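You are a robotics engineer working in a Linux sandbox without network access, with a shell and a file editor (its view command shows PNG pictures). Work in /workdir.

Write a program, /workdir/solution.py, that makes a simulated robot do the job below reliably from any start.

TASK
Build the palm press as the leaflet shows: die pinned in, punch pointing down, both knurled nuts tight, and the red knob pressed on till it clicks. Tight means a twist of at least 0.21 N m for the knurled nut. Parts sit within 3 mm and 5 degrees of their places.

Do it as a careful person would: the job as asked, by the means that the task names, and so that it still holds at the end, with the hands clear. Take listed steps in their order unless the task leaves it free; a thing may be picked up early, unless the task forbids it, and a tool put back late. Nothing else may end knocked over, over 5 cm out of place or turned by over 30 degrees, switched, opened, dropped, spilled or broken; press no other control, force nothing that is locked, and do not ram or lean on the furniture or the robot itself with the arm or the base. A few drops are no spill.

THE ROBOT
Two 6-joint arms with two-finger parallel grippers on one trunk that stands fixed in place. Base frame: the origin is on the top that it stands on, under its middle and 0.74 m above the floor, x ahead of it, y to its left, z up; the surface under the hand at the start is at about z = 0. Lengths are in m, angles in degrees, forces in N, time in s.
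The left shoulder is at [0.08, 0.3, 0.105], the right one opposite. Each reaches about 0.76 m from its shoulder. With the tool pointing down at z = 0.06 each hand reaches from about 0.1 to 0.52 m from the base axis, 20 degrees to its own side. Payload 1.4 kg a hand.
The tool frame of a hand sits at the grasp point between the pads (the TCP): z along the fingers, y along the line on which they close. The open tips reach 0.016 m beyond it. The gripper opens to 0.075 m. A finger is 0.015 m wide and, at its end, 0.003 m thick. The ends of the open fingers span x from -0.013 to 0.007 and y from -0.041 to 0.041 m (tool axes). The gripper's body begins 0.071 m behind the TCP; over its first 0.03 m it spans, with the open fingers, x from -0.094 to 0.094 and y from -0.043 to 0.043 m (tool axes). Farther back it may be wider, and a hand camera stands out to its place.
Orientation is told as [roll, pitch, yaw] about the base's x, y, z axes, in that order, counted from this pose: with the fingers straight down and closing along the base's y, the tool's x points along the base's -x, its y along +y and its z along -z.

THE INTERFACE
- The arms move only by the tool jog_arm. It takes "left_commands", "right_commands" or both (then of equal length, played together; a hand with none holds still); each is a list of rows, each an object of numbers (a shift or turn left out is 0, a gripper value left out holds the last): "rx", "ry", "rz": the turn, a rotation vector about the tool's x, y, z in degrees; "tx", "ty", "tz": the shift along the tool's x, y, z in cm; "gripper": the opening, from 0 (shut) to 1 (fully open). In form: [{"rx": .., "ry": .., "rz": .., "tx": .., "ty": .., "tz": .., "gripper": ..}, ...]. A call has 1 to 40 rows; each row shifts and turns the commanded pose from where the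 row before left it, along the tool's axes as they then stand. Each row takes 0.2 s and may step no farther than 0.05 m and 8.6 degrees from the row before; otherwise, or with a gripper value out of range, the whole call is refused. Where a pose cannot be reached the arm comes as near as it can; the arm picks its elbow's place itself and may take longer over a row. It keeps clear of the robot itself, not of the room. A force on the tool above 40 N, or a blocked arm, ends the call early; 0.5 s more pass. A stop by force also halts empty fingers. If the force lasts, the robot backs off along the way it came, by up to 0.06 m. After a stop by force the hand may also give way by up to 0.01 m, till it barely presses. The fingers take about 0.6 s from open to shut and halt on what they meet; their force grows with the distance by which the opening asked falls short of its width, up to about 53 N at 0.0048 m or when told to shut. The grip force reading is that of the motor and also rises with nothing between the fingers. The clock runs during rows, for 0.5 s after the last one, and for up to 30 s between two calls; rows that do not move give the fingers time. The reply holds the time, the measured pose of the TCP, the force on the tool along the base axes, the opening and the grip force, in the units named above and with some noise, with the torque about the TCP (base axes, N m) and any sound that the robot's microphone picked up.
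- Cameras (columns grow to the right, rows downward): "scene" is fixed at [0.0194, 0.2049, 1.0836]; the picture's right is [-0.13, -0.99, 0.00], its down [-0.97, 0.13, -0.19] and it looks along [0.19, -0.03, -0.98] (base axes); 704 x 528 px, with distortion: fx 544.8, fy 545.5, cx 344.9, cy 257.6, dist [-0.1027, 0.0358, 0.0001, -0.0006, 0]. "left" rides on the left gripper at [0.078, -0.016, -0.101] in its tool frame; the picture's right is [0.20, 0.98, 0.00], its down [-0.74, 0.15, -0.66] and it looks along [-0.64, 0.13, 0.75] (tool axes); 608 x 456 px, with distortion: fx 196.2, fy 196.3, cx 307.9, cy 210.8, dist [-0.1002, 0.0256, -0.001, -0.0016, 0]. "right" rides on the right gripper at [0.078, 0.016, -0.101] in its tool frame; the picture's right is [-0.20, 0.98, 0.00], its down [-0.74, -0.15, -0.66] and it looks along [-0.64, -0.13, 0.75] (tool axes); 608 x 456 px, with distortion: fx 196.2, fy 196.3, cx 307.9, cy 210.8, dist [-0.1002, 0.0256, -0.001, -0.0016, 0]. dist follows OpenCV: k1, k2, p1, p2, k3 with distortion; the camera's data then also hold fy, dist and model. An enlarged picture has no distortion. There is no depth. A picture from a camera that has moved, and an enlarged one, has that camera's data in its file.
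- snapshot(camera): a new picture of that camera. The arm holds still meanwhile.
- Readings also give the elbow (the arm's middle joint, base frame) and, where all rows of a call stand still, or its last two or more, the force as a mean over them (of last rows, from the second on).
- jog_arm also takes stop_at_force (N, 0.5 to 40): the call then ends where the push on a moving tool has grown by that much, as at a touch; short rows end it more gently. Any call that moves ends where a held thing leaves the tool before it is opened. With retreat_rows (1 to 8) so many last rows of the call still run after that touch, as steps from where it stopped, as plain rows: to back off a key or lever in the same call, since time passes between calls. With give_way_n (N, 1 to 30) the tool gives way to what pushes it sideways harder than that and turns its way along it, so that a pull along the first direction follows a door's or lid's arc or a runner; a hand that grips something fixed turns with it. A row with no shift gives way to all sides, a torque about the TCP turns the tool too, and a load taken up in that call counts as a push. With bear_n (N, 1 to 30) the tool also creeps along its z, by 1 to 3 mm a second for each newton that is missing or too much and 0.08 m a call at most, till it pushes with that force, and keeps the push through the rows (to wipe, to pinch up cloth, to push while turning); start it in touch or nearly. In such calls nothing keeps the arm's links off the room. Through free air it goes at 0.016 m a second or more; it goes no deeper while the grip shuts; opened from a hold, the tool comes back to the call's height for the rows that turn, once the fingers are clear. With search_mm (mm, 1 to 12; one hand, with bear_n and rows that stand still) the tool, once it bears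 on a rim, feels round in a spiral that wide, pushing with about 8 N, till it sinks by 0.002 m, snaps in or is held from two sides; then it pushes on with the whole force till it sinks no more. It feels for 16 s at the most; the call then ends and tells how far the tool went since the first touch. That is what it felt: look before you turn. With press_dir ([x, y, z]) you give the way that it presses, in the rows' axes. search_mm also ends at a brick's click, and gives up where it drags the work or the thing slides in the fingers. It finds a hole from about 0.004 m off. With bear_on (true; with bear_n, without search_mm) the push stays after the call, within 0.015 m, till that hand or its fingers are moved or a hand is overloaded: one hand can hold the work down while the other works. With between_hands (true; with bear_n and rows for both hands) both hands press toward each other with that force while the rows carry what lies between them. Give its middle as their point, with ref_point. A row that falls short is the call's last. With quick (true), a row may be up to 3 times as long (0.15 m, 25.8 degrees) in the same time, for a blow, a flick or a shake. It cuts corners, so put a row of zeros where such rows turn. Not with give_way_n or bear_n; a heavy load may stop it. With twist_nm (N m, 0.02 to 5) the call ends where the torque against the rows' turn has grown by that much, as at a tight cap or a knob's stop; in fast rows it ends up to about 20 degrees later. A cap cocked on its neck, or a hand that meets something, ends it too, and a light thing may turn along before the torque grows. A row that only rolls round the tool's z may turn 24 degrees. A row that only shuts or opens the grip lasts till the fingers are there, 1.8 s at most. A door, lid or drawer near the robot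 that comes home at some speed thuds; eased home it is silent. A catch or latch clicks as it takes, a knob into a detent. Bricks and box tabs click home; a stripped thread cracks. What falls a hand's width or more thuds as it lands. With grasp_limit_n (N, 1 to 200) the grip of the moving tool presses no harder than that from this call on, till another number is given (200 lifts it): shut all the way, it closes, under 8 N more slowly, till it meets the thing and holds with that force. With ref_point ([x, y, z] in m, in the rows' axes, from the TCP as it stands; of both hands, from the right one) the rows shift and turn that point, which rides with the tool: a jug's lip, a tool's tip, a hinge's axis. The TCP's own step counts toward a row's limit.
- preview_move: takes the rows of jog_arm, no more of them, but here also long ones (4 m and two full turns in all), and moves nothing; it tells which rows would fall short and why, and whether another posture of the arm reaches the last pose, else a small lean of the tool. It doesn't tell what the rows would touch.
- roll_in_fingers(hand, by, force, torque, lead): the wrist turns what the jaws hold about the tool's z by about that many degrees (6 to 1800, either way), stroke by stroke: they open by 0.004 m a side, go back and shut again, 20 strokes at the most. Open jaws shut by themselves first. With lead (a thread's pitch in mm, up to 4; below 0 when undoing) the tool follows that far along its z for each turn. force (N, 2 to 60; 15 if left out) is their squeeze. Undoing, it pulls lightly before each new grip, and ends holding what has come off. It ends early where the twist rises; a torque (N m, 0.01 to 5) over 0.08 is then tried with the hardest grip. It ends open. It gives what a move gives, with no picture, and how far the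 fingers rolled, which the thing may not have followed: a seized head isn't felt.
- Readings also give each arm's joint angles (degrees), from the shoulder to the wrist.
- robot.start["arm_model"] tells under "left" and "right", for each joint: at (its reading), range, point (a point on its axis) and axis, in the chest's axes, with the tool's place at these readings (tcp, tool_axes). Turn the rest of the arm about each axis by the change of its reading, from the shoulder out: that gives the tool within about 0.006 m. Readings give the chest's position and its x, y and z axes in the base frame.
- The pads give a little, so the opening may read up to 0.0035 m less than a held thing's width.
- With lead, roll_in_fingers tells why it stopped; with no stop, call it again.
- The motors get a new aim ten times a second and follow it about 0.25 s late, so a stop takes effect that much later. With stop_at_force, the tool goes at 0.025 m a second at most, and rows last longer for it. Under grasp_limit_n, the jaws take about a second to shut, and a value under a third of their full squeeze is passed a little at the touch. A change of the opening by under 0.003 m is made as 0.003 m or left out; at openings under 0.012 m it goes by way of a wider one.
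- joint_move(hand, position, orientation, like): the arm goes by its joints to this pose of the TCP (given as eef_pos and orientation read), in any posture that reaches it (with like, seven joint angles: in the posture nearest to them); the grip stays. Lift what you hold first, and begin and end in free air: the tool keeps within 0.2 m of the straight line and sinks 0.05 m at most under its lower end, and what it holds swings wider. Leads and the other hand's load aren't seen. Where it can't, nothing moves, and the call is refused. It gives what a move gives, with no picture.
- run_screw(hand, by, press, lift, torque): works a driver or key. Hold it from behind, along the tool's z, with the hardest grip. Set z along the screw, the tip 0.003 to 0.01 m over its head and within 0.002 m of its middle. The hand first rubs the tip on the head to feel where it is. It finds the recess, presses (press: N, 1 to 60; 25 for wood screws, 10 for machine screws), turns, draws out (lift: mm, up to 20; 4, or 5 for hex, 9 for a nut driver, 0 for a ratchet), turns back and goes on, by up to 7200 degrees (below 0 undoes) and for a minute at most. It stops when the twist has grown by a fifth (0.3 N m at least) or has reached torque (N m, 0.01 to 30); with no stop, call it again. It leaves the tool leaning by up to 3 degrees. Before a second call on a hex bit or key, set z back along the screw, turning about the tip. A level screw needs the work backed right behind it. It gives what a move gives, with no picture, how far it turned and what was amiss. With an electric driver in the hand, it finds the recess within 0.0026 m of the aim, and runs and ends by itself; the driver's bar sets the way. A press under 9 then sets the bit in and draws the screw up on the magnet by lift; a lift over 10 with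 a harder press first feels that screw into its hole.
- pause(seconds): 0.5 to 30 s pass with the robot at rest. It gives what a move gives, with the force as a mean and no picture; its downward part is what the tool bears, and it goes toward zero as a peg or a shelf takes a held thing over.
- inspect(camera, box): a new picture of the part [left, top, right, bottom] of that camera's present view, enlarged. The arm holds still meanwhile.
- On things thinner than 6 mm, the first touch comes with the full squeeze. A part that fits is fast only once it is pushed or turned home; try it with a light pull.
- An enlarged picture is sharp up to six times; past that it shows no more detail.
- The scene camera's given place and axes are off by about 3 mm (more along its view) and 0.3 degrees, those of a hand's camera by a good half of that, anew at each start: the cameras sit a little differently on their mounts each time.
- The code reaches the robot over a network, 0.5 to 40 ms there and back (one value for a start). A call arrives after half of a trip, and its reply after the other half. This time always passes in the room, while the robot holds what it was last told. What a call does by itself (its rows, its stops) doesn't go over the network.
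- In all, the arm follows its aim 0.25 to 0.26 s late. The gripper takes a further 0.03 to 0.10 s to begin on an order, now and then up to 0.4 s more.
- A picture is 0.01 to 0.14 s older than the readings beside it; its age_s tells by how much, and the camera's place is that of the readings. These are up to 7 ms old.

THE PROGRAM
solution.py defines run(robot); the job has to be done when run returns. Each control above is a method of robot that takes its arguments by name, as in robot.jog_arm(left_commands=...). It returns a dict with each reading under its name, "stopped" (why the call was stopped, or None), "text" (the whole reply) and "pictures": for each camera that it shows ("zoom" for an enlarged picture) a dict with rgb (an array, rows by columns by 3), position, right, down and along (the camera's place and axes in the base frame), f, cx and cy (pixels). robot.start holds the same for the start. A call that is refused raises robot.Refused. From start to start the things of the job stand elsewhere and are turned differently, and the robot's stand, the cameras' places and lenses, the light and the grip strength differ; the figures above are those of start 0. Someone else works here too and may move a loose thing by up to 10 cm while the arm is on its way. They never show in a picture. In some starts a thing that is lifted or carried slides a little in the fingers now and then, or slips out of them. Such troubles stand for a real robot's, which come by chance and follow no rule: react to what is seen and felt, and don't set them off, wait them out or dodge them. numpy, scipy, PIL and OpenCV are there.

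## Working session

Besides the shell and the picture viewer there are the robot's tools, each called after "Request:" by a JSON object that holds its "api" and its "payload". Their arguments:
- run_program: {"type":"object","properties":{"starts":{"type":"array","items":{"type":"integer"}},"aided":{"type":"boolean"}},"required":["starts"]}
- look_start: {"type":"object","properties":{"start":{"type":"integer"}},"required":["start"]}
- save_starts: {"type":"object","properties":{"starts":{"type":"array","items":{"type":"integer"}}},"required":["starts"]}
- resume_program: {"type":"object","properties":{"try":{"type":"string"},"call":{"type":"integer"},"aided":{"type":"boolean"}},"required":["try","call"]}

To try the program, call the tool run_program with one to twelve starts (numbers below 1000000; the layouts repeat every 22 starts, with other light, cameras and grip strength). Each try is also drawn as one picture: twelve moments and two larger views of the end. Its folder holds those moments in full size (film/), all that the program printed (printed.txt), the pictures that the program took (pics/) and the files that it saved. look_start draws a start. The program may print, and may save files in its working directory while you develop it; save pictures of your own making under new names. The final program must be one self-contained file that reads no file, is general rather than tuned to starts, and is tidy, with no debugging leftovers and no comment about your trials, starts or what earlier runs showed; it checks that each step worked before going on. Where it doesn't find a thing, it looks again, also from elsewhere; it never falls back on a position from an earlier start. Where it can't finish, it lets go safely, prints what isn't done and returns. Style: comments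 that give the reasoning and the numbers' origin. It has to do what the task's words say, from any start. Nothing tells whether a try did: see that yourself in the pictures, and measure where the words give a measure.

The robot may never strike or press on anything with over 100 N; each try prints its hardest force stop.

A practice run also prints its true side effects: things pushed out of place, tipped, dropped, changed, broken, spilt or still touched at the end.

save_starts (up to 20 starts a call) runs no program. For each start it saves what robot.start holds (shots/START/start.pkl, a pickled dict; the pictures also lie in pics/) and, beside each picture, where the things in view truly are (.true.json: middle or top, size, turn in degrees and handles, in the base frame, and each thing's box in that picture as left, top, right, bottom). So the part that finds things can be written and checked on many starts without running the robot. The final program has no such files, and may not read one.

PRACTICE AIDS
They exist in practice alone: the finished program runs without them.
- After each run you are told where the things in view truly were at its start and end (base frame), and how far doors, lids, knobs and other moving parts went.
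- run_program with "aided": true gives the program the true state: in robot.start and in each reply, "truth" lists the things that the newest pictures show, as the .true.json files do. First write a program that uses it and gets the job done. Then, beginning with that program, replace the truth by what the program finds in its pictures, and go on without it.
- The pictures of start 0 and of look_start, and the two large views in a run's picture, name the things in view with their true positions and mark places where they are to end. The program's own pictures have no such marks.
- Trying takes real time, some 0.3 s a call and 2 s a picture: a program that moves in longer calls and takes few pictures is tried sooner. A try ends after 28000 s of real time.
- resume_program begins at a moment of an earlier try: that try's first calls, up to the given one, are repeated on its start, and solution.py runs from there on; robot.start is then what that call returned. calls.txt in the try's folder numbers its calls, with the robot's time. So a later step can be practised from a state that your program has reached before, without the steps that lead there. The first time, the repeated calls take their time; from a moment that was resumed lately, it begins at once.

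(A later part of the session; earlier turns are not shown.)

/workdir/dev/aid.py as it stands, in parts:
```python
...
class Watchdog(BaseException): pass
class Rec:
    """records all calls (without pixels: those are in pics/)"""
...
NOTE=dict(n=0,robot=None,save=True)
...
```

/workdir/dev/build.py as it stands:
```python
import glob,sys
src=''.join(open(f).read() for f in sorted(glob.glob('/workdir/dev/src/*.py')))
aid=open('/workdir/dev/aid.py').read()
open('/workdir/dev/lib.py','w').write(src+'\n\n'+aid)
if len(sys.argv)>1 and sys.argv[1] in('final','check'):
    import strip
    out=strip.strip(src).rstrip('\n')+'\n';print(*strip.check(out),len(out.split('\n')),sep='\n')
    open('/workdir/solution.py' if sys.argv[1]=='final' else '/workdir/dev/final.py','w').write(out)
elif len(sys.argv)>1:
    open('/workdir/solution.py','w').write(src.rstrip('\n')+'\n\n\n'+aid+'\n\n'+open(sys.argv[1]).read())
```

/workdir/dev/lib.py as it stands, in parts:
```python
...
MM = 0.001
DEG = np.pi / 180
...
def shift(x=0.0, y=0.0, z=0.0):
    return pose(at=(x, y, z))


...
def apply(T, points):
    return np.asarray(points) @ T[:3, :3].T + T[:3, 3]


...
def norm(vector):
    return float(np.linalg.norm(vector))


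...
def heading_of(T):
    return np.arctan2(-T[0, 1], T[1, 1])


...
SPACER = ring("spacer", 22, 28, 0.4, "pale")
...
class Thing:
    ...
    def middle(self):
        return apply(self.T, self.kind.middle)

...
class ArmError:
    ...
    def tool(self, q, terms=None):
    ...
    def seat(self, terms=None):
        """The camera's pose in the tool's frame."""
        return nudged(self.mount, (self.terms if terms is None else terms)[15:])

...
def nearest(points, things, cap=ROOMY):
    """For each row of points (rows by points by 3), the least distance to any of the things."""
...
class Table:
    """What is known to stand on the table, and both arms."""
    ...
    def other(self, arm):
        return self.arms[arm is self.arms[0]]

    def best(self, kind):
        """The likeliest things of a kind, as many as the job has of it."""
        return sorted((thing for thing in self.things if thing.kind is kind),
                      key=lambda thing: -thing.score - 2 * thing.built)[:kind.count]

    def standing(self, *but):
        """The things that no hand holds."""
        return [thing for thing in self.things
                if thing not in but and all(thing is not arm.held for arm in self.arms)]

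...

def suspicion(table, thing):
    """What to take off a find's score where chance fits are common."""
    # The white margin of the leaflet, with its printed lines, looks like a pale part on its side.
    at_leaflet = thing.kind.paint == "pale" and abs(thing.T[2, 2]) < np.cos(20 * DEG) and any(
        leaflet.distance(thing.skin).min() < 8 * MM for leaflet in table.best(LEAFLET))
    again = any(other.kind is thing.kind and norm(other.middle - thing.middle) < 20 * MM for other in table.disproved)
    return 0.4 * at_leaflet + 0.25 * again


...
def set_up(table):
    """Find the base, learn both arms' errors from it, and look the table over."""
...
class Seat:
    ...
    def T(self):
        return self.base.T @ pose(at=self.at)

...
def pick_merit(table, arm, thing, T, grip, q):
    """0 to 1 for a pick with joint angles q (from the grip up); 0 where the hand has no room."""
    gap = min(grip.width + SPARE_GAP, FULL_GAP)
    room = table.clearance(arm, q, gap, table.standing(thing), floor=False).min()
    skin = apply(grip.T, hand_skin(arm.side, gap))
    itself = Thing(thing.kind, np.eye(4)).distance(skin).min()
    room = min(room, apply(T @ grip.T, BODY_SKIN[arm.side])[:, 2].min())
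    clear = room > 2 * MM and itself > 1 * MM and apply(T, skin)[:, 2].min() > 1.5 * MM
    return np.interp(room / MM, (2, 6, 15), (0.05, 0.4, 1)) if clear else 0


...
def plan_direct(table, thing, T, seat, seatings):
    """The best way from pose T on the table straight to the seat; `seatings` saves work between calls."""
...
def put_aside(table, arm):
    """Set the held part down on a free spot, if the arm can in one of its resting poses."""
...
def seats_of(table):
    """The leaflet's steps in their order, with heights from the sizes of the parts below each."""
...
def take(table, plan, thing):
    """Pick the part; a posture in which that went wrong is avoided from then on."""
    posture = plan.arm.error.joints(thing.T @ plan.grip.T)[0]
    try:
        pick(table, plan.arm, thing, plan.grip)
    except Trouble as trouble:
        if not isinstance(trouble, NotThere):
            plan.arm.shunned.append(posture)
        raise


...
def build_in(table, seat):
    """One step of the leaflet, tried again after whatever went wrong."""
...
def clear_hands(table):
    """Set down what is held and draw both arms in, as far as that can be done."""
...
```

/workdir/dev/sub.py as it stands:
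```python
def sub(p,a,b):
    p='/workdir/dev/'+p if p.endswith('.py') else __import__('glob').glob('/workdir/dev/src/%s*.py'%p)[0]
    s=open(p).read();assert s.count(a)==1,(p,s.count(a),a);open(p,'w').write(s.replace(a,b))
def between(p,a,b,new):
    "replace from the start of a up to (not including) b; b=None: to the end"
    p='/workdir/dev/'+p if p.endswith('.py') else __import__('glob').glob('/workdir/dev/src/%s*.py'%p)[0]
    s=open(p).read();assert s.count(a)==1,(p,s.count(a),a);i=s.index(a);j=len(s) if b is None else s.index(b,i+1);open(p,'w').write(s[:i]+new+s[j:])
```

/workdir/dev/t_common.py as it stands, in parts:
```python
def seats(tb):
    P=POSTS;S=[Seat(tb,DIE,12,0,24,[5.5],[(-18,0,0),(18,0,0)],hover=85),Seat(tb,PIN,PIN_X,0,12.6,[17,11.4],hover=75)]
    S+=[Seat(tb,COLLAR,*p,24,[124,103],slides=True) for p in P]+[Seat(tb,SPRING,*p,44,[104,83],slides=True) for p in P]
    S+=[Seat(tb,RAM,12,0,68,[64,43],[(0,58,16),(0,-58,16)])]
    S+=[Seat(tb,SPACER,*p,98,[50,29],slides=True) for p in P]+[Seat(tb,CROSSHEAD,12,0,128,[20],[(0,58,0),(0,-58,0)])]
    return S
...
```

View /workdir/view/a.png

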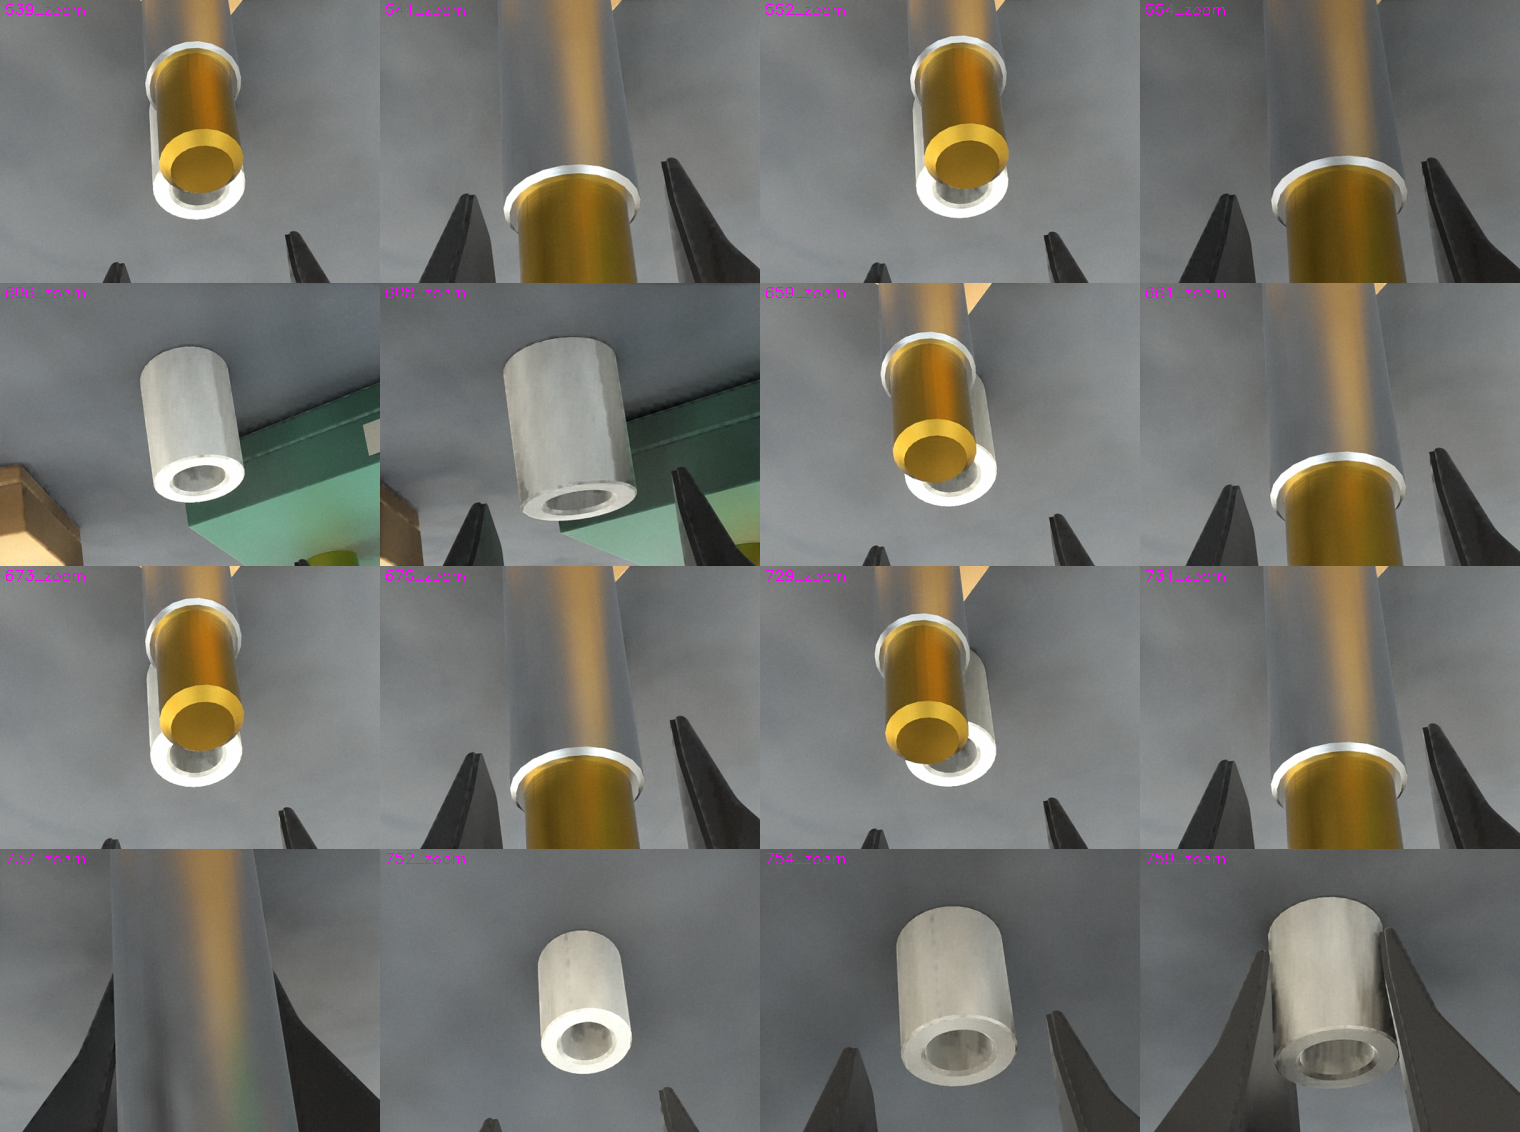

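```bash
cd /workdir/dev; cat > e31.py <<'E'
from sub import *
sub('70','''    clear = room > 2 * MM and itself > 1 * MM and apply(T, skin)[:, 2].min() > 1.5 * MM
    return np.interp(room / MM, (2, 6, 15), (0.05, 0.4, 1)) if clear else 0
''','''    if room <= 2 * MM or itself <= 1 * MM or apply(T, skin)[:, 2].min() <= 1.5 * MM:
        return 0
    # The part is measured on the way down, so no rod or post should stand between it and the camera.
    eyes = (arm.error.tool(q) @ arm.error.seat())[:, :3, 3]
    sight = eyes + np.linspace(0, 0.8, 30)[:, None, None] * (apply(T, thing.kind.middle) - eyes)
    past = nearest(sight.reshape(1, -1, 3), table.standing(thing), 5 * MM)[0]
    return np.interp(room / MM, (2, 6, 15), (0.05, 0.4, 1)) * np.interp(past / MM, (0, 5), (0.3, 1))
''')
sub('90','''        if not isinstance(trouble, NotThere):
            plan.arm.shunned.append(posture)
''','''        # A part that is missed once may just have been moved; twice, it does not show from there.
        if not isinstance(trouble, NotThere) or missed_before(table, thing):
            plan.arm.shunned.append(posture)
''')
sub('55','''def suspicion(table, thing):''','''def missed_before(table, thing):
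    """Whether a find of this kind at this place has not held from close by."""
    return any(other.kind is thing.kind and norm(other.middle - thing.middle) < 20 * MM for other in table.disproved)


def suspicion(table, thing):''')
sub('55','''    again = any(other.kind is thing.kind and norm(other.middle - thing.middle) < 20 * MM for other in table.disproved)
    return 0.4 * at_leaflet + 0.25 * again
''','''    return 0.4 * at_leaflet + 0.25 * missed_before(table, thing)
''')
E
python3 e31.py; cat > t_y.py <<'E'
def run(robot):
    robot=NOTE['robot']=Rec(robot,limit=900,calls=700);NOTE['log']=open('log.txt','w')
    table=Table(robot);g=globals()
    try:
        set_up(table);seats=seats_of(table)
        t=min(table.best(SPACER),key=lambda t:t.middle[1]);t0=time.process_time()
        plan=plan_direct(table,t,t.T,seats[7],{});print('plan',plan.merit,plan.arm.side,heading_of(t.T@plan.grip.T)/DEG,time.process_time()-t0)
        take(table,plan,t);print('took spacer',robot.n);put_aside(table,plan.arm);print('aside',robot.n,t.middle)
        real=pick;n=[0]
        def once(table,arm,thing,grip):
            real(table,arm,thing,grip);n[0]+=1;print('picked',robot.n)
            if n[0]==1: arm.grip=arm.grip@shift(0,0,23*MM*np.sign(thing.T[2,2]))
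            else: put_aside(table,arm);raise Watchdog('enough')
        g['pick']=once
        build_in(table,seats[4])
    except (Exception,Watchdog) as e: print('END',repr(e),traceback.format_exc()[-300:])
    clear_hands(table)
E
python3 build.py t_y.py | tail -1; grep -n "class Watchdog" aid.py
```

```text
22:class Watchdog(BaseException): pass
```

Request:
{"api": "run_program", "payload": {"starts": [188], "aided": true}}

```text
start 188: the program ran to its end; ended at 244 s after 185 calls; force stops 0; side effects: none; picture: runs/054_start188/film.png
truly, at the start (base frame, m): brass die middle [0.43, 0.21, 0.01], turned -100.0 degrees; red die pin middle [0.163, -0.065, 0.018], turned -127.0 degrees; ram plate middle [0.394, -0.05, 0.019], turned 104.0 degrees; green crosshead middle [0.399, -0.345, 0.006], turned -104.0 degrees; push rod middle [0.203, -0.325, 0.049], turned -108.0 degrees; brass collar middle [0.29, 0.016, 0.01], turned 106.0 degrees; yellow press spring middle [0.236, 0.309, 0.02], turned -6.0 degrees; white spacer middle [0.227, -0.386, 0.014], turned -19.0 degrees; brass collar middle [0.101, 0.097, 0.01], turned 144.0 degrees; yellow press spring middle [0.475, -0.033, 0.02], turned -43.0 degrees; white spacer middle [0.201, -0.187, 0.014], turned 177.0 degrees; red palm knob middle [0.437, -0.216, 0.015], turned 55.0 degrees; knurled nut middle [0.135, -0.16, 0.009], turned 49.0 degrees; knurled nut middle [0.323, -0.52, 0.009], turned -62.0 degrees; pin block middle [0.212, -0.299, 0.011], turned -108.0 degrees; wooden rest middle [0.405, 0.09, 0.012], turned -90.0 degrees
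truly, at the end (base frame, m): brass die middle [0.43, 0.21, 0.01], turned -100.0 degrees; red die pin middle [0.163, -0.065, 0.018], turned -127.0 degrees; ram plate middle [0.394, -0.05, 0.019], turned 104.0 degrees; green crosshead middle [0.399, -0.345, 0.006], turned -104.0 degrees; push rod middle [0.203, -0.325, 0.049], turned -108.0 degrees; brass collar middle [0.29, 0.016, 0.01], turned 106.0 degrees; yellow press spring middle [0.236, 0.309, 0.02], turned -6.0 degrees; white spacer middle [0.202, 0.058, 0.014], turned 41.0 degrees; yellow press spring middle [0.297, -0.062, 0.044], turned -42.0 degrees; white spacer middle [0.201, -0.187, 0.014], turned 177.0 degrees; red palm knob middle [0.437, -0.216, 0.015], turned 55.0 degrees; knurled nut middle [0.135, -0.16, 0.009], turned 49.0 degrees; knurled nut middle [0.323, -0.52, 0.009], turned -62.0 degrees; pin block middle [0.212, -0.299, 0.011], turned -108.0 degrees; press base middle [0.285, -0.12, 0.074], turned -90.0 degrees; blue cord spool middle [0.635, 0.34, 0.045], turned -90.0 degrees
plan 0.8609780714801379 right -74.99940306421588 0.5195097170000018
took spacer 91
aside 108 [0.2  0.06 0.02]
picked 119
```

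```bash
cd /workdir/dev; python3 build.py final; cp -r src src_055; cp ../solution.py final_055.txt; diff final_053.txt final_055.txt; awk 'length>120' ../solution.py | wc -l; grep -n "note(\|keep_\|save_state\|open(" ../solution.py
```

```text
hides: unused eye
2875
1398a1399,1403
> def missed_before(table, thing):
>     """Whether a find of this kind at this place has not held from close by."""
>     return any(other.kind is thing.kind and norm(other.middle - thing.middle) < 20 * MM for other in table.disproved)
> 
> 
1404,1405c1409
<     again = any(other.kind is thing.kind and norm(other.middle - thing.middle) < 20 * MM for other in table.disproved)
<     return 0.4 * at_leaflet + 0.25 * again
---
>     return 0.4 * at_leaflet + 0.25 * missed_before(table, thing)
1807,1808c1811,1817
<     clear = room > 2 * MM and itself > 1 * MM and apply(T, skin)[:, 2].min() > 1.5 * MM
<     return np.interp(room / MM, (2, 6, 15), (0.05, 0.4, 1)) if clear else 0
---
>     if room <= 2 * MM or itself <= 1 * MM or apply(T, skin)[:, 2].min() <= 1.5 * MM:
>         return 0
>     # The part is measured on the way down, so no rod or post should stand between it and the camera.
>     eyes = (arm.error.tool(q) @ arm.error.seat())[:, :3, 3]
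>     sight = eyes + np.linspace(0, 0.8, 30)[:, None, None] * (apply(T, thing.kind.middle) - eyes)
>     past = nearest(sight.reshape(1, -1, 3), table.standing(thing), 5 * MM)[0]
>     return np.interp(room / MM, (2, 6, 15), (0.05, 0.4, 1)) * np.interp(past / MM, (0, 5), (0.3, 1))
1995a2005,2017
> def coiled(picture, T):
>     """Whether the side of the ring at T shows coils, about 4.5 mm apart.
> 
>     The shadows between them make its brightness ripple by a tenth; brass is smooth to a hundredth.
>     """
>     eye = apply(inv(T), picture.eye)
>     angle, height = np.meshgrid(np.arctan2(eye[1], eye[0]) + np.linspace(-35, 35, 15) * DEG, np.arange(1, 19, 0.25))
>     side = apply(T, np.dstack([10.3 * np.cos(angle), 10.3 * np.sin(angle), height]) * MM)
>     colours = cv2.remap(picture.smooth, np.float32(picture.project(side)), None, cv2.INTER_LINEAR)
>     light = cv2.blur(np.log(colours.sum(2) + 10), (5, 3))
>     return np.median(np.abs(light - cv2.blur(light, (1, 19)))[9:-9]) > 0.035
> 
> 
2011a2034,2038
>     if kind is COLLAR and coiled(picture, T):
>         # Half of a spring fits a collar's outline as well.
>         middle = apply(T, kind.middle)
>         thing.kind, thing.T = SPRING, shift(*middle[:2], table.floor(middle)) @ SPRING.resting(T[:3, :3])
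>         raise Trouble("from close by it is a spring")
2112,2113c2139,2140
< def set_down(table, arm, goal):
<     """Put the held part on the table at about this pose.
---
> def set_down(table, arm, goal, doubt=10 * MM):
>     """Put the held part on the table at about this pose, feeling for it from `doubt` higher up.
2120c2147
<     above = raised(goal, 10 * MM) @ inv(arm.grip)
---
>     above = raised(goal, doubt) @ inv(arm.grip)
2123d2149
<     # The table's height is known to a few millimetres here, so feel for it.
2144c2170,2171
<                 return set_down(table, arm, poses[k])
---
>                 # It may have slid down in the fingers by nearly all of its length.
>                 return set_down(table, arm, poses[k], 38 * MM)
2694c2721,2722
<         if not isinstance(trouble, NotThere):
---
>         # A part that is missed once may just have been moved; twice, it does not show from there.
>         if not isinstance(trouble, NotThere) or missed_before(table, thing):
0
```

Request:
{"api": "run_program", "payload": {"starts": [196,197,198,199,200,201,202,203,204,205,206,207], "aided": false}}

```text
start 196: the program ran to its end; ended at 1366 s after 870 calls; force stops 0; side effects: none; picture: runs/055_start196/film.png
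truly, at the start (base frame, m): brass die middle [0.254, 0.25, 0.01], turned 106.0 degrees; red die pin middle [0.329, 0.015, 0.018], turned 4.0 degrees; ram plate middle [0.401, 0.286, 0.019], turned -81.0 degrees; green crosshead middle [0.448, -0.289, 0.006], turned -168.0 degrees; push rod middle [0.201, -0.167, 0.049], turned -69.0 degrees; brass collar middle [0.355, 0.4, 0.01], turned -174.0 degrees; yellow press spring middle [0.344, 0.124, 0.02], turned 35.0 degrees; white spacer middle [0.408, 0.085, 0.014], turned -51.0 degrees; brass collar middle [0.219, 0.326, 0.01], turned -125.0 degrees; yellow press spring middle [0.073, 0.088, 0.02], turned 129.0 degrees; white spacer middle [0.233, -0.236, 0.014], turned 36.0 degrees; red palm knob middle [0.319, -0.417, 0.015], turned -145.0 degrees; knurled nut middle [0.425, -0.125, 0.009], turned -176.0 degrees; knurled nut middle [0.315, -0.136, 0.009], turned 145.0 degrees; wooden rest middle [0.355, 0.24, 0.012], turned -90.0 degrees; yellow webbing roll middle [0.575, -0.42, 0.013], turned -90.0 degrees
truly, at the end (base frame, m): brass die middle [0.231, 0.03, 0.034], turned -90.0 degrees; red die pin middle [0.209, 0.03, 0.031], turned 0.0 degrees; ram plate middle [0.247, 0.03, 0.087], turned 90.0 degrees; green crosshead middle [0.247, 0.03, 0.134], turned -90.0 degrees; push rod middle [0.247, 0.03, 0.14], turned -54.0 degrees; brass collar middle [0.248, 0.088, 0.034], turned 128.0 degrees; yellow press spring middle [0.248, 0.088, 0.064], turned 22.0 degrees; white spacer middle [0.247, 0.088, 0.112], turned -66.0 degrees; brass collar middle [0.246, -0.028, 0.034], turned 130.0 degrees; yellow press spring middle [0.247, -0.028, 0.064], turned 85.0 degrees; white spacer middle [0.247, -0.028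, 0.112], turned 111.0 degrees; red palm knob middle [0.247, 0.03, 0.186], turned -55.0 degrees; knurled nut middle [0.247, -0.028, 0.149], turned -153.0 degrees; knurled nut middle [0.247, 0.088, 0.149], turned 117.0 degrees; wooden rest middle [0.355, 0.24, 0.012], turned -90.0 degrees; blue cord spool middle [0.585, 0.49, 0.045], turned -90.0 degrees
The nut is tight: it bore 0.52 N m.
The nut is tight: it bore 0.51 N m.
The press is built.

start 197: the program ran to its end; ended at 1444 s after 921 calls; force stops 0; side effects: none; picture: runs/055_start197/film.png
truly, at the start (base frame, m): brass die middle [0.402, 0.184, 0.01], turned 23.0 degrees; red die pin middle [0.137, 0.17, 0.018], turned 54.0 degrees; ram plate middle [0.268, 0.27, 0.019], turned 51.0 degrees; green crosshead middle [0.195, -0.387, 0.006], turned 159.0 degrees; push rod middle [0.125, -0.069, 0.049], turned -72.0 degrees; brass collar middle [0.336, 0.372, 0.01], turned -17.0 degrees; yellow press spring middle [0.143, 0.448, 0.02], turned -121.0 degrees; white spacer middle [0.433, -0.243, 0.014], turned -169.0 degrees; brass collar middle [0.401, 0.115, 0.01], turned 87.0 degrees; yellow press spring middle [0.457, 0.398, 0.02], turned 130.0 degrees; white spacer middle [0.214, -0.064, 0.014], turned 147.0 degrees; red palm knob middle [0.394, -0.019, 0.015], turned -161.0 degrees; knurled nut middle [0.425, -0.086, 0.009], turned 105.0 degrees; knurled nut middle [0.214, -0.121, 0.009], turned -154.0 degrees; wooden rest middle [0.405, 0.29, 0.012], turned -90.0 degrees; press base middle [0.285, 0.08, 0.074], turned -90.0 degrees
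truly, at the end (base frame, m): brass die middle [0.281, 0.08, 0.034], turned -90.0 degrees; red die pin middle [0.259, 0.08, 0.031], turned 24.0 degrees; ram plate middle [0.297, 0.08, 0.087], turned -90.0 degrees; green crosshead middle [0.297, 0.08, 0.134], turned -90.0 degrees; push rod middle [0.296, 0.08, 0.14], turned -19.0 degrees; brass collar middle [0.297, 0.138, 0.034], turned -80.0 degrees; white spacer middle [0.297, 0.022, 0.112], turned -124.0 degrees; brass collar middle [0.296, 0.022, 0.034], turned 73.0 degrees; yellow press spring middle [0.297, 0.138, 0.064], turned 69.0 degrees; red palm knob middle [0.296, 0.08, 0.186], turned -131.0 degrees; knurled nut middle [0.297, 0.022, 0.149], turned 131.0 degrees; knurled nut middle [0.297, 0.138, 0.149], turned -125.0 degrees; wooden rest middle [0.405, 0.29, 0.012], turned -90.0 degrees; press base middle [0.285, 0.08, 0.074], turned -90.0 degrees; yellow webbing roll middle [0.625, -0.37, 0.013], turned -90.0 degrees
Trouble with the die: the die is not where it was seen.
The nut is tight: it bore 0.53 N m.
The nut is tight: it bore 0.50 N m.
Trouble with the push rod: the push rod is held up 56 mm over its place.
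The press is built.

start 198: the program ran to its end; ended at 1372 s after 887 calls; force stops 0; side effects: none; picture: runs/055_start198/film.png
truly, at the start (base frame, m): brass die middle [0.212, 0.49, 0.01], turned 134.0 degrees; red die pin middle [0.373, -0.069, 0.018], turned -87.0 degrees; ram plate middle [0.198, 0.298, 0.019], turned 155.0 degrees; green crosshead middle [0.432, 0.061, 0.006], turned -96.0 degrees; push rod middle [0.246, -0.13, 0.049], turned -77.0 degrees; brass collar middle [0.164, 0.068, 0.01], turned 163.0 degrees; yellow press spring middle [0.494, 0.399, 0.02], turned -162.0 degrees; white spacer middle [0.402, -0.275, 0.014], turned -38.0 degrees; brass collar middle [0.374, 0.182, 0.01], turned -120.0 degrees; yellow press spring middle [0.261, 0.212, 0.02], turned -46.0 degrees; white spacer middle [0.377, 0.061, 0.014], turned 76.0 degrees; red palm knob middle [0.383, -0.146, 0.015], turned 59.0 degrees; knurled nut middle [0.141, 0.139, 0.009], turned 172.0 degrees; knurled nut middle [0.149, -0.073, 0.009], turned 158.0 degrees; wooden rest middle [0.405, 0.29, 0.012], turned -90.0 degrees; press base middle [0.285, 0.08, 0.074], turned -90.0 degrees
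truly, at the end (base frame, m): brass die middle [0.281, 0.081, 0.034], turned -90.0 degrees; red die pin middle [0.259, 0.08, 0.031], turned -100.0 degrees; ram plate middle [0.297, 0.079, 0.087], turned 90.0 degrees; green crosshead middle [0.297, 0.08, 0.134], turned -90.0 degrees; push rod middle [0.297, 0.08, 0.14], turned -60.0 degrees; brass collar middle [0.297, 0.138, 0.034], turned -164.0 degrees; yellow press spring middle [0.297, 0.139, 0.064], turned 155.0 degrees; white spacer middle [0.297, 0.022, 0.112], turned 9.0 degrees; brass collar middle [0.297, 0.022, 0.034], turned -163.0 degrees; yellow press spring middle [0.297, 0.022, 0.064], turned -36.0 degrees; white spacer middle [0.297, 0.138, 0.112], turned -11.0 degrees; red palm knob middle [0.297, 0.08, 0.186], turned 62.0 degrees; knurled nut middle [0.297, 0.022, 0.149], turned -145.0 degrees; knurled nut middle [0.297, 0.138, 0.149], turned -178.0 degrees; wooden rest middle [0.405, 0.29, 0.012], turned -90.0 degrees; press base middle [0.285, 0.08, 0.074], turned -90.0 degrees
The nut is tight: it bore 0.53 N m.
The nut is tight: it bore 0.50 N m.
The press is built.

start 199: the program ran to its end; ended at 1648 s after 1103 calls; force stops 0; side effects: none; picture: runs/055_start199/film.png
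truly, at the start (base frame, m): brass die middle [0.254, 0.39, 0.01], turned 166.0 degrees; red die pin middle [0.322, 0.125, 0.018], turned 93.0 degrees; ram plate middle [0.423, -0.001, 0.019], turned 70.0 degrees; green crosshead middle [0.431, -0.305, 0.006], turned -79.0 degrees; push rod middle [0.187, -0.215, 0.049], turned -122.0 degrees; brass collar middle [0.231, 0.152, 0.01], turned -81.0 degrees; yellow press spring middle [0.453, 0.305, 0.02], turned 35.0 degrees; white spacer middle [0.431, -0.113, 0.014], turned 137.0 degrees; brass collar middle [0.105, 0.191, 0.01], turned 94.0 degrees; yellow press spring middle [0.27, 0.114, 0.02], turned -10.0 degrees; white spacer middle [0.372, -0.109, 0.014], turned -5.0 degrees; red palm knob middle [0.244, -0.332, 0.015], turned 70.0 degrees; knurled nut middle [0.383, -0.196, 0.009], turned -177.0 degrees; knurled nut middle [0.303, -0.441, 0.009], turned 168.0 degrees; wooden rest middle [0.405, 0.19, 0.012], turned -90.0 degrees; pin block middle [0.201, -0.192, 0.011], turned -122.0 degrees
truly, at the end (base frame, m): brass die middle [0.281, -0.02, 0.034], turned -91.0 degrees; red die pin middle [0.259, -0.019, 0.031], turned 106.0 degrees; ram plate middle [0.297, -0.02, 0.087], turned 90.0 degrees; green crosshead middle [0.297, -0.019, 0.134], turned 90.0 degrees; push rod middle [0.297, -0.02, 0.14], turned -66.0 degrees; brass collar middle [0.297, 0.038, 0.034], turned -81.0 degrees; yellow press spring middle [0.297, 0.038, 0.064], turned -7.0 degrees; white spacer middle [0.297, 0.038, 0.112], turned 167.0 degrees; brass collar middle [0.297, -0.078, 0.034], turned 153.0 degrees; red palm knob middle [0.297, -0.02, 0.186], turned 175.0 degrees; knurled nut middle [0.297, -0.078, 0.149],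 turned -141.0 degrees; knurled nut middle [0.297, 0.038, 0.149], turned -130.0 degrees; pin block middle [0.201, -0.192, 0.011], turned -122.0 degrees; wooden rest middle [0.405, 0.19, 0.012], turned -90.0 degrees; blue cord spool middle [0.635, 0.44, 0.045], turned -90.0 degrees; yellow webbing roll middle [0.625, -0.47, 0.013], turned -90.0 degrees
Trouble with the die: the die is not where it was seen.
The nut is tight: it bore 0.55 N m.
The nut is tight: it bore 0.69 N m.
The press is built.

start 200: the program ran to its end; ended at 1385 s after 901 calls; force stops 0; side effects: none; picture: runs/055_start200/film.png
truly, at the start (base frame, m): brass die middle [0.149, 0.084, 0.01], turned 170.0 degrees; red die pin middle [0.152, -0.068, 0.018], turned -15.0 degrees; ram plate middle [0.167, 0.428, 0.019], turned -147.0 degrees; green crosshead middle [0.402, 0.054, 0.006], turned 104.0 degrees; push rod middle [0.216, -0.143, 0.049], turned -87.0 degrees; brass collar middle [0.358, 0.212, 0.01], turned 140.0 degrees; yellow press spring middle [0.255, 0.342, 0.02], turned -165.0 degrees; white spacer middle [0.331, -0.065, 0.014], turned 56.0 degrees; brass collar middle [0.463, 0.101, 0.01], turned -10.0 degrees; yellow press spring middle [0.46, 0.194, 0.02], turned 32.0 degrees; white spacer middle [0.275, -0.17, 0.014], turned -146.0 degrees; red palm knob middle [0.229, -0.262, 0.015], turned 92.0 degrees; knurled nut middle [0.283, 0.259, 0.009], turned 8.0 degrees; knurled nut middle [0.306, -0.352, 0.009], turned 0.0 degrees; wooden rest middle [0.405, 0.29, 0.012], turned -90.0 degrees; press base middle [0.285, 0.08, 0.074], turned -90.0 degrees
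truly, at the end (base frame, m): brass die middle [0.281, 0.08, 0.034], turned -91.0 degrees; red die pin middle [0.259, 0.08, 0.031], turned 2.0 degrees; ram plate middle [0.297, 0.08, 0.087], turned 90.0 degrees; green crosshead middle [0.297, 0.08, 0.134], turned 90.0 degrees; push rod middle [0.296, 0.08, 0.14], turned -55.0 degrees; brass collar middle [0.297, 0.022, 0.034], turned 112.0 degrees; white spacer middle [0.297, 0.022, 0.112], turned 43.0 degrees; brass collar middle [0.297, 0.138, 0.034], turned 21.0 degrees; yellow press spring middle [0.296, 0.138, 0.064], turned 6.0 degrees; white spacer middle [0.297, 0.138, 0.112], turned -127.0 degrees; red palm knob middle [0.296, 0.08, 0.186], turned 108.0 degrees; knurled nut middle [0.297, 0.138, 0.149], turned -32.0 degrees; knurled nut middle [0.297, 0.022, 0.149], turned 61.0 degrees; wooden rest middle [0.405, 0.29, 0.012], turned -90.0 degrees; pin block middle [0.214, -0.114, 0.011], turned -88.0 degrees; press base middle [0.285, 0.08, 0.074], turned -90.0 degrees
Trouble with the die: the die is not where it was seen.
The nut is tight: it bore 0.50 N m.
The nut is tight: it bore 0.53 N m.
The press is built.

start 201: the program ran to its end; ended at 1389 s after 911 calls; force stops 0; side effects: none; picture: runs/055_start201/film.png
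truly, at the start (base frame, m): brass die middle [0.109, 0.039, 0.01], turned -157.0 degrees; red die pin middle [0.227, -0.224, 0.018], turned 158.0 degrees; ram plate middle [0.547, 0.281, 0.019], turned 122.0 degrees; green crosshead middle [0.45, -0.231, 0.006], turned -81.0 degrees; push rod middle [0.287, -0.219, 0.049], turned -120.0 degrees; brass collar middle [0.252, 0.115, 0.01], turned -76.0 degrees; yellow press spring middle [0.237, 0.369, 0.02], turned -137.0 degrees; white spacer middle [0.159, -0.098, 0.014], turned 144.0 degrees; brass collar middle [0.176, 0.008, 0.01], turned -8.0 degrees; yellow press spring middle [0.322, 0.163, 0.02], turned 74.0 degrees; white spacer middle [0.337, -0.423, 0.014], turned 161.0 degrees; red palm knob middle [0.193, -0.297, 0.015], turned 175.0 degrees; knurled nut middle [0.476, 0.023, 0.009], turned -154.0 degrees; knurled nut middle [0.472, -0.033, 0.009], turned -35.0 degrees; wooden rest middle [0.405, 0.19, 0.012], turned -90.0 degrees; pin block middle [0.301, -0.196, 0.011], turned -120.0 degrees
truly, at the end (base frame, m): brass die middle [0.28, -0.02, 0.034], turned -90.0 degrees; red die pin middle [0.259, -0.02, 0.031], turned -141.0 degrees; ram plate middle [0.297, -0.02, 0.087], turned 90.0 degrees; green crosshead middle [0.296, -0.021, 0.134], turned -90.0 degrees; push rod middle [0.296, -0.021, 0.14], turned -88.0 degrees; brass collar middle [0.298, -0.078, 0.034], turned -100.0 degrees; yellow press spring middle [0.297, -0.078, 0.064], turned 120.0 degrees; white spacer middle [0.297, 0.037, 0.112], turned 175.0 degrees; brass collar middle [0.297, 0.038, 0.034], turned 28.0 degrees; yellow press spring middle [0.297, 0.038, 0.064], turned 61.0 degrees; white spacer middle [0.297,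 -0.078, 0.112], turned -137.0 degrees; red palm knob middle [0.296, -0.021, 0.186], turned -64.0 degrees; knurled nut middle [0.297, 0.038, 0.149], turned -155.0 degrees; knurled nut middle [0.297, -0.078, 0.149], turned 12.0 degrees; pin block middle [0.3, -0.195, 0.011], turned -120.0 degrees; wooden rest middle [0.405, 0.19, 0.012], turned -90.0 degrees
The nut is tight: it bore 0.53 N m.
The nut is tight: it bore 0.56 N m.
The press is built.

start 202: the program ran to its end; ended at 1358 s after 843 calls; force stops 0; side effects: none; picture: runs/055_start202/film.png
truly, at the start (base frame, m): brass die middle [0.164, 0.004, 0.01], turned -138.0 degrees; red die pin middle [0.392, -0.286, 0.018], turned 100.0 degrees; ram plate middle [0.206, 0.207, 0.019], turned 151.0 degrees; green crosshead middle [0.306, -0.575, 0.006], turned -171.0 degrees; push rod middle [0.315, -0.32, 0.049], turned -68.0 degrees; brass collar middle [0.521, 0.104, 0.01], turned 135.0 degrees; yellow press spring middle [0.317, 0.145, 0.02], turned 72.0 degrees; white spacer middle [0.381, -0.427, 0.014], turned -100.0 degrees; brass collar middle [0.507, 0.166, 0.01], turned -43.0 degrees; yellow press spring middle [0.127, 0.095, 0.02], turned -11.0 degrees; white spacer middle [0.354, -0.38, 0.014], turned 4.0 degrees; red palm knob middle [0.221, -0.301, 0.015], turned 93.0 degrees; knurled nut middle [0.39, -0.171, 0.009], turned 110.0 degrees; knurled nut middle [0.157, -0.287, 0.009], turned 147.0 degrees; pin block middle [0.305, -0.295, 0.011], turned -68.0 degrees; leaflet middle [0.572, -0.166, 0.133], turned -91.0 degrees
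truly, at the end (base frame, m): brass die middle [0.28, -0.12, 0.034], turned -90.0 degrees; red die pin middle [0.258, -0.12, 0.031], turned 143.0 degrees; ram plate middle [0.297, -0.12, 0.087], turned 90.0 degrees; green crosshead middle [0.297, -0.119, 0.134], turned -90.0 degrees; push rod middle [0.297, -0.12, 0.14], turned -14.0 degrees; brass collar middle [0.297, -0.178, 0.034], turned 120.0 degrees; yellow press spring middle [0.297, -0.062, 0.064], turned 57.0 degrees; white spacer middle [0.297, -0.062, 0.112], turned -27.0 degrees; brass collar middle [0.297, -0.062, 0.034], turned -89.0 degrees; yellow press spring middle [0.297, -0.178, 0.064], turned -56.0 degrees; white spacer middle [0.297, -0.178, 0.112], turned 49.0 degrees; red palm knob middle [0.297, -0.12, 0.186], turned -177.0 degrees; knurled nut middle [0.297, -0.062, 0.149], turned 147.0 degrees; knurled nut middle [0.297, -0.178, 0.149], turned 76.0 degrees; pin block middle [0.303, -0.295, 0.011], turned -69.0 degrees; press base middle [0.285, -0.12, 0.074], turned -90.0 degrees
The nut is tight: it bore 0.59 N m.
The nut is tight: it bore 0.49 N m.
The press is built.

start 203: the program ran to its end; ended at 1570 s after 987 calls; force stops 0; side effects: none; picture: runs/055_start203/film.png
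truly, at the start (base frame, m): brass die middle [0.122, 0.075, 0.01], turned -167.0 degrees; red die pin middle [0.126, -0.459, 0.018], turned -103.0 degrees; ram plate middle [0.364, 0.308, 0.019], turned -138.0 degrees; green crosshead middle [0.383, -0.202, 0.006], turned 35.0 degrees; push rod middle [0.228, -0.213, 0.049], turned -102.0 degrees; brass collar middle [0.094, -0.027, 0.01], turned -128.0 degrees; yellow press spring middle [0.196, 0.068, 0.02], turned -33.0 degrees; white spacer middle [0.391, 0.017, 0.014], turned 151.0 degrees; brass collar middle [0.138, 0.307, 0.01], turned -118.0 degrees; yellow press spring middle [0.239, 0.293, 0.02], turned -168.0 degrees; white spacer middle [0.055, -0.125, 0.014], turned -37.0 degrees; red palm knob middle [0.35, -0.405, 0.015], turned -78.0 degrees; knurled nut middle [0.265, 0.119, 0.009], turned 158.0 degrees; knurled nut middle [0.441, 0.036, 0.009], turned 58.0 degrees; wooden rest middle [0.405, 0.19, 0.012], turned -90.0 degrees; pin block middle [0.234, -0.186, 0.011], turned -102.0 degrees
truly, at the end (base frame, m): brass die middle [0.281, -0.021, 0.034], turned -90.0 degrees; red die pin middle [0.259, -0.02, 0.031], turned 63.0 degrees; ram plate middle [0.297, -0.02, 0.087], turned 90.0 degrees; green crosshead middle [0.297, -0.02, 0.134], turned 90.0 degrees; push rod middle [0.297, -0.02, 0.14], turned -60.0 degrees; brass collar middle [0.297, 0.038, 0.034], turned 134.0 degrees; brass collar middle [0.297, -0.078, 0.034], turned -150.0 degrees; yellow press spring middle [0.297, 0.038, 0.064], turned 118.0 degrees; white spacer middle [0.297, 0.038, 0.112], turned 27.0 degrees; red palm knob middle [0.297, -0.02, 0.186], turned -17.0 degrees; knurled nut middle [0.297, 0.038, 0.149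], turned 70.0 degrees; knurled nut middle [0.297, -0.078, 0.149], turned 55.0 degrees; pin block middle [0.233, -0.187, 0.011], turned -103.0 degrees; wooden rest middle [0.405, 0.19, 0.012], turned -90.0 degrees; blue cord spool middle [0.635, 0.44, 0.045], turned -90.0 degrees; yellow webbing roll middle [0.625, -0.47, 0.013], turned -90.0 degrees
Trouble with the collar: the collar is held up 89 mm over its place.
The nut is tight: it bore 0.49 N m.
The nut is tight: it bore 0.62 N m.
The press is built.

start 204: the program ran to its end; ended at 1446 s after 930 calls; force stops 0; side effects: none; picture: runs/055_start204/film.png
truly, at the start (base frame, m): brass die middle [0.391, -0.005, 0.01], turned 13.0 degrees; red die pin middle [0.405, -0.222, 0.018], turned 165.0 degrees; ram plate middle [0.458, 0.445, 0.019], turned 132.0 degrees; green crosshead middle [0.239, -0.24, 0.006], turned -20.0 degrees; push rod middle [0.215, -0.121, 0.049], turned -59.0 degrees; brass collar middle [0.33, 0.249, 0.01], turned -28.0 degrees; yellow press spring middle [0.181, 0.057, 0.02], turned -177.0 degrees; white spacer middle [0.283, -0.124, 0.014], turned 125.0 degrees; brass collar middle [0.082, 0.105, 0.01], turned 102.0 degrees; yellow press spring middle [0.241, 0.223, 0.02], turned 36.0 degrees; white spacer middle [0.407, 0.083, 0.014], turned 28.0 degrees; red palm knob middle [0.387, -0.13, 0.015], turned 118.0 degrees; knurled nut middle [0.134, 0.09, 0.009], turned -174.0 degrees; knurled nut middle [0.456, -0.245, 0.009], turned 64.0 degrees; wooden rest middle [0.405, 0.29, 0.012], turned -90.0 degrees; press base middle [0.285, 0.08, 0.074], turned -90.0 degrees
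truly, at the end (base frame, m): brass die middle [0.281, 0.08, 0.034], turned -90.0 degrees; red die pin middle [0.259, 0.08, 0.031], turned -151.0 degrees; ram plate middle [0.296, 0.081, 0.087], turned 90.0 degrees; green crosshead middle [0.297, 0.08, 0.134], turned 90.0 degrees; push rod middle [0.297, 0.081, 0.14], turned -30.0 degrees; brass collar middle [0.297, 0.138, 0.034], turned -43.0 degrees; yellow press spring middle [0.297, 0.138, 0.064], turned -160.0 degrees; white spacer middle [0.297, 0.138, 0.112], turned 123.0 degrees; brass collar middle [0.297, 0.022, 0.034], turned 100.0 degrees; yellow press spring middle [0.297, 0.022, 0.064], turned -8.0 degrees; white spacer middle [0.297, 0.022, 0.112], turned 60.0 degrees; red palm knob middle [0.297, 0.081, 0.186], turned 117.0 degrees; knurled nut middle [0.297, 0.138, 0.149], turned -132.0 degrees; knurled nut middle [0.297, 0.022, 0.149], turned 126.0 degrees; wooden rest middle [0.405, 0.29, 0.012], turned -90.0 degrees; pin block middle [0.2, -0.096, 0.011], turned -59.0 degrees
Trouble with the ram plate: the left arm stopped: stopped in row 7 (left hand): the held thing left the tool; the commanded pose is now the measured one.
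The nut is tight: it bore 0.62 N m.
Trouble with the knurled nut: the knurled nut is not where it was seen.
The nut is tight: it bore 0.50 N m.
The press is built.

start 205: the program ran to its end; ended at 1487 s after 958 calls; force stops 0; side effects: none; picture: runs/055_start205/film.png
truly, at the start (base frame, m): brass die middle [0.309, 0.403, 0.01], turned 151.0 degrees; red die pin middle [0.273, -0.155, 0.018], turned -71.0 degrees; ram plate middle [0.524, 0.267, 0.019], turned 92.0 degrees; green crosshead middle [0.358, -0.227, 0.006], turned -70.0 degrees; push rod middle [0.141, -0.172, 0.049], turned -87.0 degrees; brass collar middle [0.417, 0.026, 0.01], turned 85.0 degrees; yellow press spring middle [0.225, 0.111, 0.02], turned -19.0 degrees; white spacer middle [0.317, -0.33, 0.014], turned 84.0 degrees; brass collar middle [0.177, 0.036, 0.01], turned -124.0 degrees; yellow press spring middle [0.293, 0.108, 0.02], turned 72.0 degrees; white spacer middle [0.234, -0.422, 0.014], turned 96.0 degrees; red palm knob middle [0.347, -0.484, 0.015], turned 36.0 degrees; knurled nut middle [0.435, -0.055, 0.009], turned -174.0 degrees; knurled nut middle [0.185, -0.307, 0.009], turned -158.0 degrees; wooden rest middle [0.405, 0.19, 0.012], turned -90.0 degrees; blue cord spool middle [0.635, 0.44, 0.045], turned -90.0 degrees
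truly, at the end (base frame, m): brass die middle [0.282, -0.02, 0.034], turned -90.0 degrees; red die pin middle [0.26, -0.02, 0.031], turned -57.0 degrees; ram plate middle [0.297, -0.021, 0.087], turned 90.0 degrees; green crosshead middle [0.297, -0.02, 0.134], turned -90.0 degrees; push rod middle [0.297, -0.02, 0.14], turned -60.0 degrees; brass collar middle [0.297, 0.038, 0.034], turned 85.0 degrees; yellow press spring middle [0.297, 0.038, 0.064], turned -29.0 degrees; white spacer middle [0.297, 0.038, 0.112], turned 159.0 degrees; brass collar middle [0.297, -0.078, 0.034], turned -154.0 degrees; yellow press spring middle [0.297, -0.078, 0.064], turned 58.0 degrees; white spacer middle [0.297, -0.078, 0.112], turned 180.0 degrees; red palm knob middle [0.297, -0.02, 0.186], turned 111.0 degrees; knurled nut middle [0.297, 0.038, 0.149], turned 163.0 degrees; knurled nut middle [0.297, -0.078, 0.149], turned -56.0 degrees; wooden rest middle [0.405, 0.19, 0.012], turned -90.0 degrees; pin block middle [0.139, -0.147, 0.011], turned -87.0 degrees
The nut is tight: it bore 0.70 N m.
The nut is tight: it bore 0.51 N m.
The press is built.

start 206: the program ran to its end; ended at 1480 s after 907 calls; force stops 0; side effects: none; picture: runs/055_start206/film.png
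truly, at the start (base frame, m): brass die middle [0.118, 0.084, 0.01], turned 159.0 degrees; red die pin middle [0.467, -0.241, 0.018], turned -170.0 degrees; ram plate middle [0.198, 0.177, 0.019], turned -11.0 degrees; green crosshead middle [0.357, -0.249, 0.006], turned 106.0 degrees; push rod middle [0.266, -0.226, 0.049], turned -64.0 degrees; brass collar middle [0.171, 0.322, 0.01], turned 106.0 degrees; yellow press spring middle [0.4, 0.157, 0.02], turned 59.0 degrees; white spacer middle [0.383, 0.028, 0.014], turned 171.0 degrees; brass collar middle [0.169, 0.005, 0.01], turned -109.0 degrees; yellow press spring middle [0.201, 0.101, 0.02], turned -169.0 degrees; white spacer middle [0.135, -0.131, 0.014], turned 101.0 degrees; red palm knob middle [0.16, -0.371, 0.015], turned 173.0 degrees; knurled nut middle [0.095, -0.025, 0.009], turned -7.0 degrees; knurled nut middle [0.269, -0.102, 0.009], turned 59.0 degrees; wooden rest middle [0.405, 0.24, 0.012], turned -90.0 degrees; pin block middle [0.255, -0.202, 0.011], turned -64.0 degrees
truly, at the end (base frame, m): brass die middle [0.281, 0.03, 0.034], turned -90.0 degrees; red die pin middle [0.259, 0.03, 0.031], turned -126.0 degrees; ram plate middle [0.297, 0.03, 0.087], turned -90.0 degrees; green crosshead middle [0.297, 0.031, 0.134], turned -89.0 degrees; push rod middle [0.297, 0.03, 0.14], turned -45.0 degrees; yellow press spring middle [0.297, 0.088, 0.064], turned 42.0 degrees; white spacer middle [0.297, -0.028, 0.112], turned 124.0 degrees; brass collar middle [0.297, 0.088, 0.034], turned -79.0 degrees; yellow press spring middle [0.297, -0.028, 0.064], turned -126.0 degrees; white spacer middle [0.297, 0.088, 0.112], turned 146.0 degrees; red palm knob middle [0.297, 0.03, 0.186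], turned -7.0 degrees; knurled nut middle [0.297, -0.028, 0.149], turned -110.0 degrees; knurled nut middle [0.297, 0.088, 0.149], turned 95.0 degrees; pin block middle [0.254, -0.2, 0.011], turned -64.0 degrees; wooden rest middle [0.405, 0.24, 0.012], turned -90.0 degrees; leaflet middle [0.556, 0.157, 0.133], turned -89.0 degrees
The nut is tight: it bore 0.53 N m.
The nut is tight: it bore 0.50 N m.
The press is built.

start 207: the program ran to its end; ended at 1455 s after 959 calls; force stops 0; side effects: none; picture: runs/055_start207/film.png
truly, at the start (base frame, m): brass die middle [0.142, 0.19, 0.01], turned -55.0 degrees; red die pin middle [0.115, 0.122, 0.018], turned -121.0 degrees; ram plate middle [0.221, 0.384, 0.019], turned -178.0 degrees; green crosshead middle [0.422, -0.329, 0.006], turned 41.0 degrees; push rod middle [0.209, -0.195, 0.049], turned -90.0 degrees; brass collar middle [0.392, 0.034, 0.01], turned 88.0 degrees; yellow press spring middle [0.227, 0.246, 0.02], turned 88.0 degrees; white spacer middle [0.437, -0.158, 0.014], turned -153.0 degrees; brass collar middle [0.387, 0.374, 0.01], turned 158.0 degrees; yellow press spring middle [0.282, 0.24, 0.02], turned 42.0 degrees; white spacer middle [0.37, -0.218, 0.014], turned -94.0 degrees; red palm knob middle [0.094, 0.033, 0.015], turned 173.0 degrees; knurled nut middle [0.292, -0.107, 0.009], turned 78.0 degrees; knurled nut middle [0.295, -0.211, 0.009], turned -141.0 degrees; wooden rest middle [0.405, 0.24, 0.012], turned -90.0 degrees; pin block middle [0.209, -0.168, 0.011], turned -90.0 degrees
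truly, at the end (base frame, m): brass die middle [0.281, 0.03, 0.034], turned -90.0 degrees; red die pin middle [0.259, 0.03, 0.031], turned -137.0 degrees; ram plate middle [0.297, 0.03, 0.087], turned 90.0 degrees; green crosshead middle [0.297, 0.03, 0.134], turned 90.0 degrees; push rod middle [0.296, 0.03, 0.14], turned -61.0 degrees; brass collar middle [0.297, -0.028, 0.034], turned 117.0 degrees; white spacer middle [0.297, -0.027, 0.112], turned -170.0 degrees; brass collar middle [0.296, 0.088, 0.034], turned 97.0 degrees; white spacer middle [0.297, 0.088, 0.112], turned -93.0 degrees; red palm knob middle [0.296, 0.03, 0.186], turned -97.0 degrees; knurled nut middle [0.297, -0.028, 0.149], turned 122.0 degrees; knurled nut middle [0.297, 0.088, 0.149], turned -116.0 degrees; wooden rest middle [0.405, 0.24, 0.012], turned -90.0 degrees; pin block middle [0.209, -0.167, 0.011], turned -90.0 degrees; blue cord spool middle [0.635, 0.49, 0.045], turned -90.0 degrees; yellow webbing roll middle [0.625, -0.42, 0.013], turned -90.0 degrees
The nut is tight: it bore 0.49 N m.
The nut is tight: it bore 0.54 N m.
The press is built.
```

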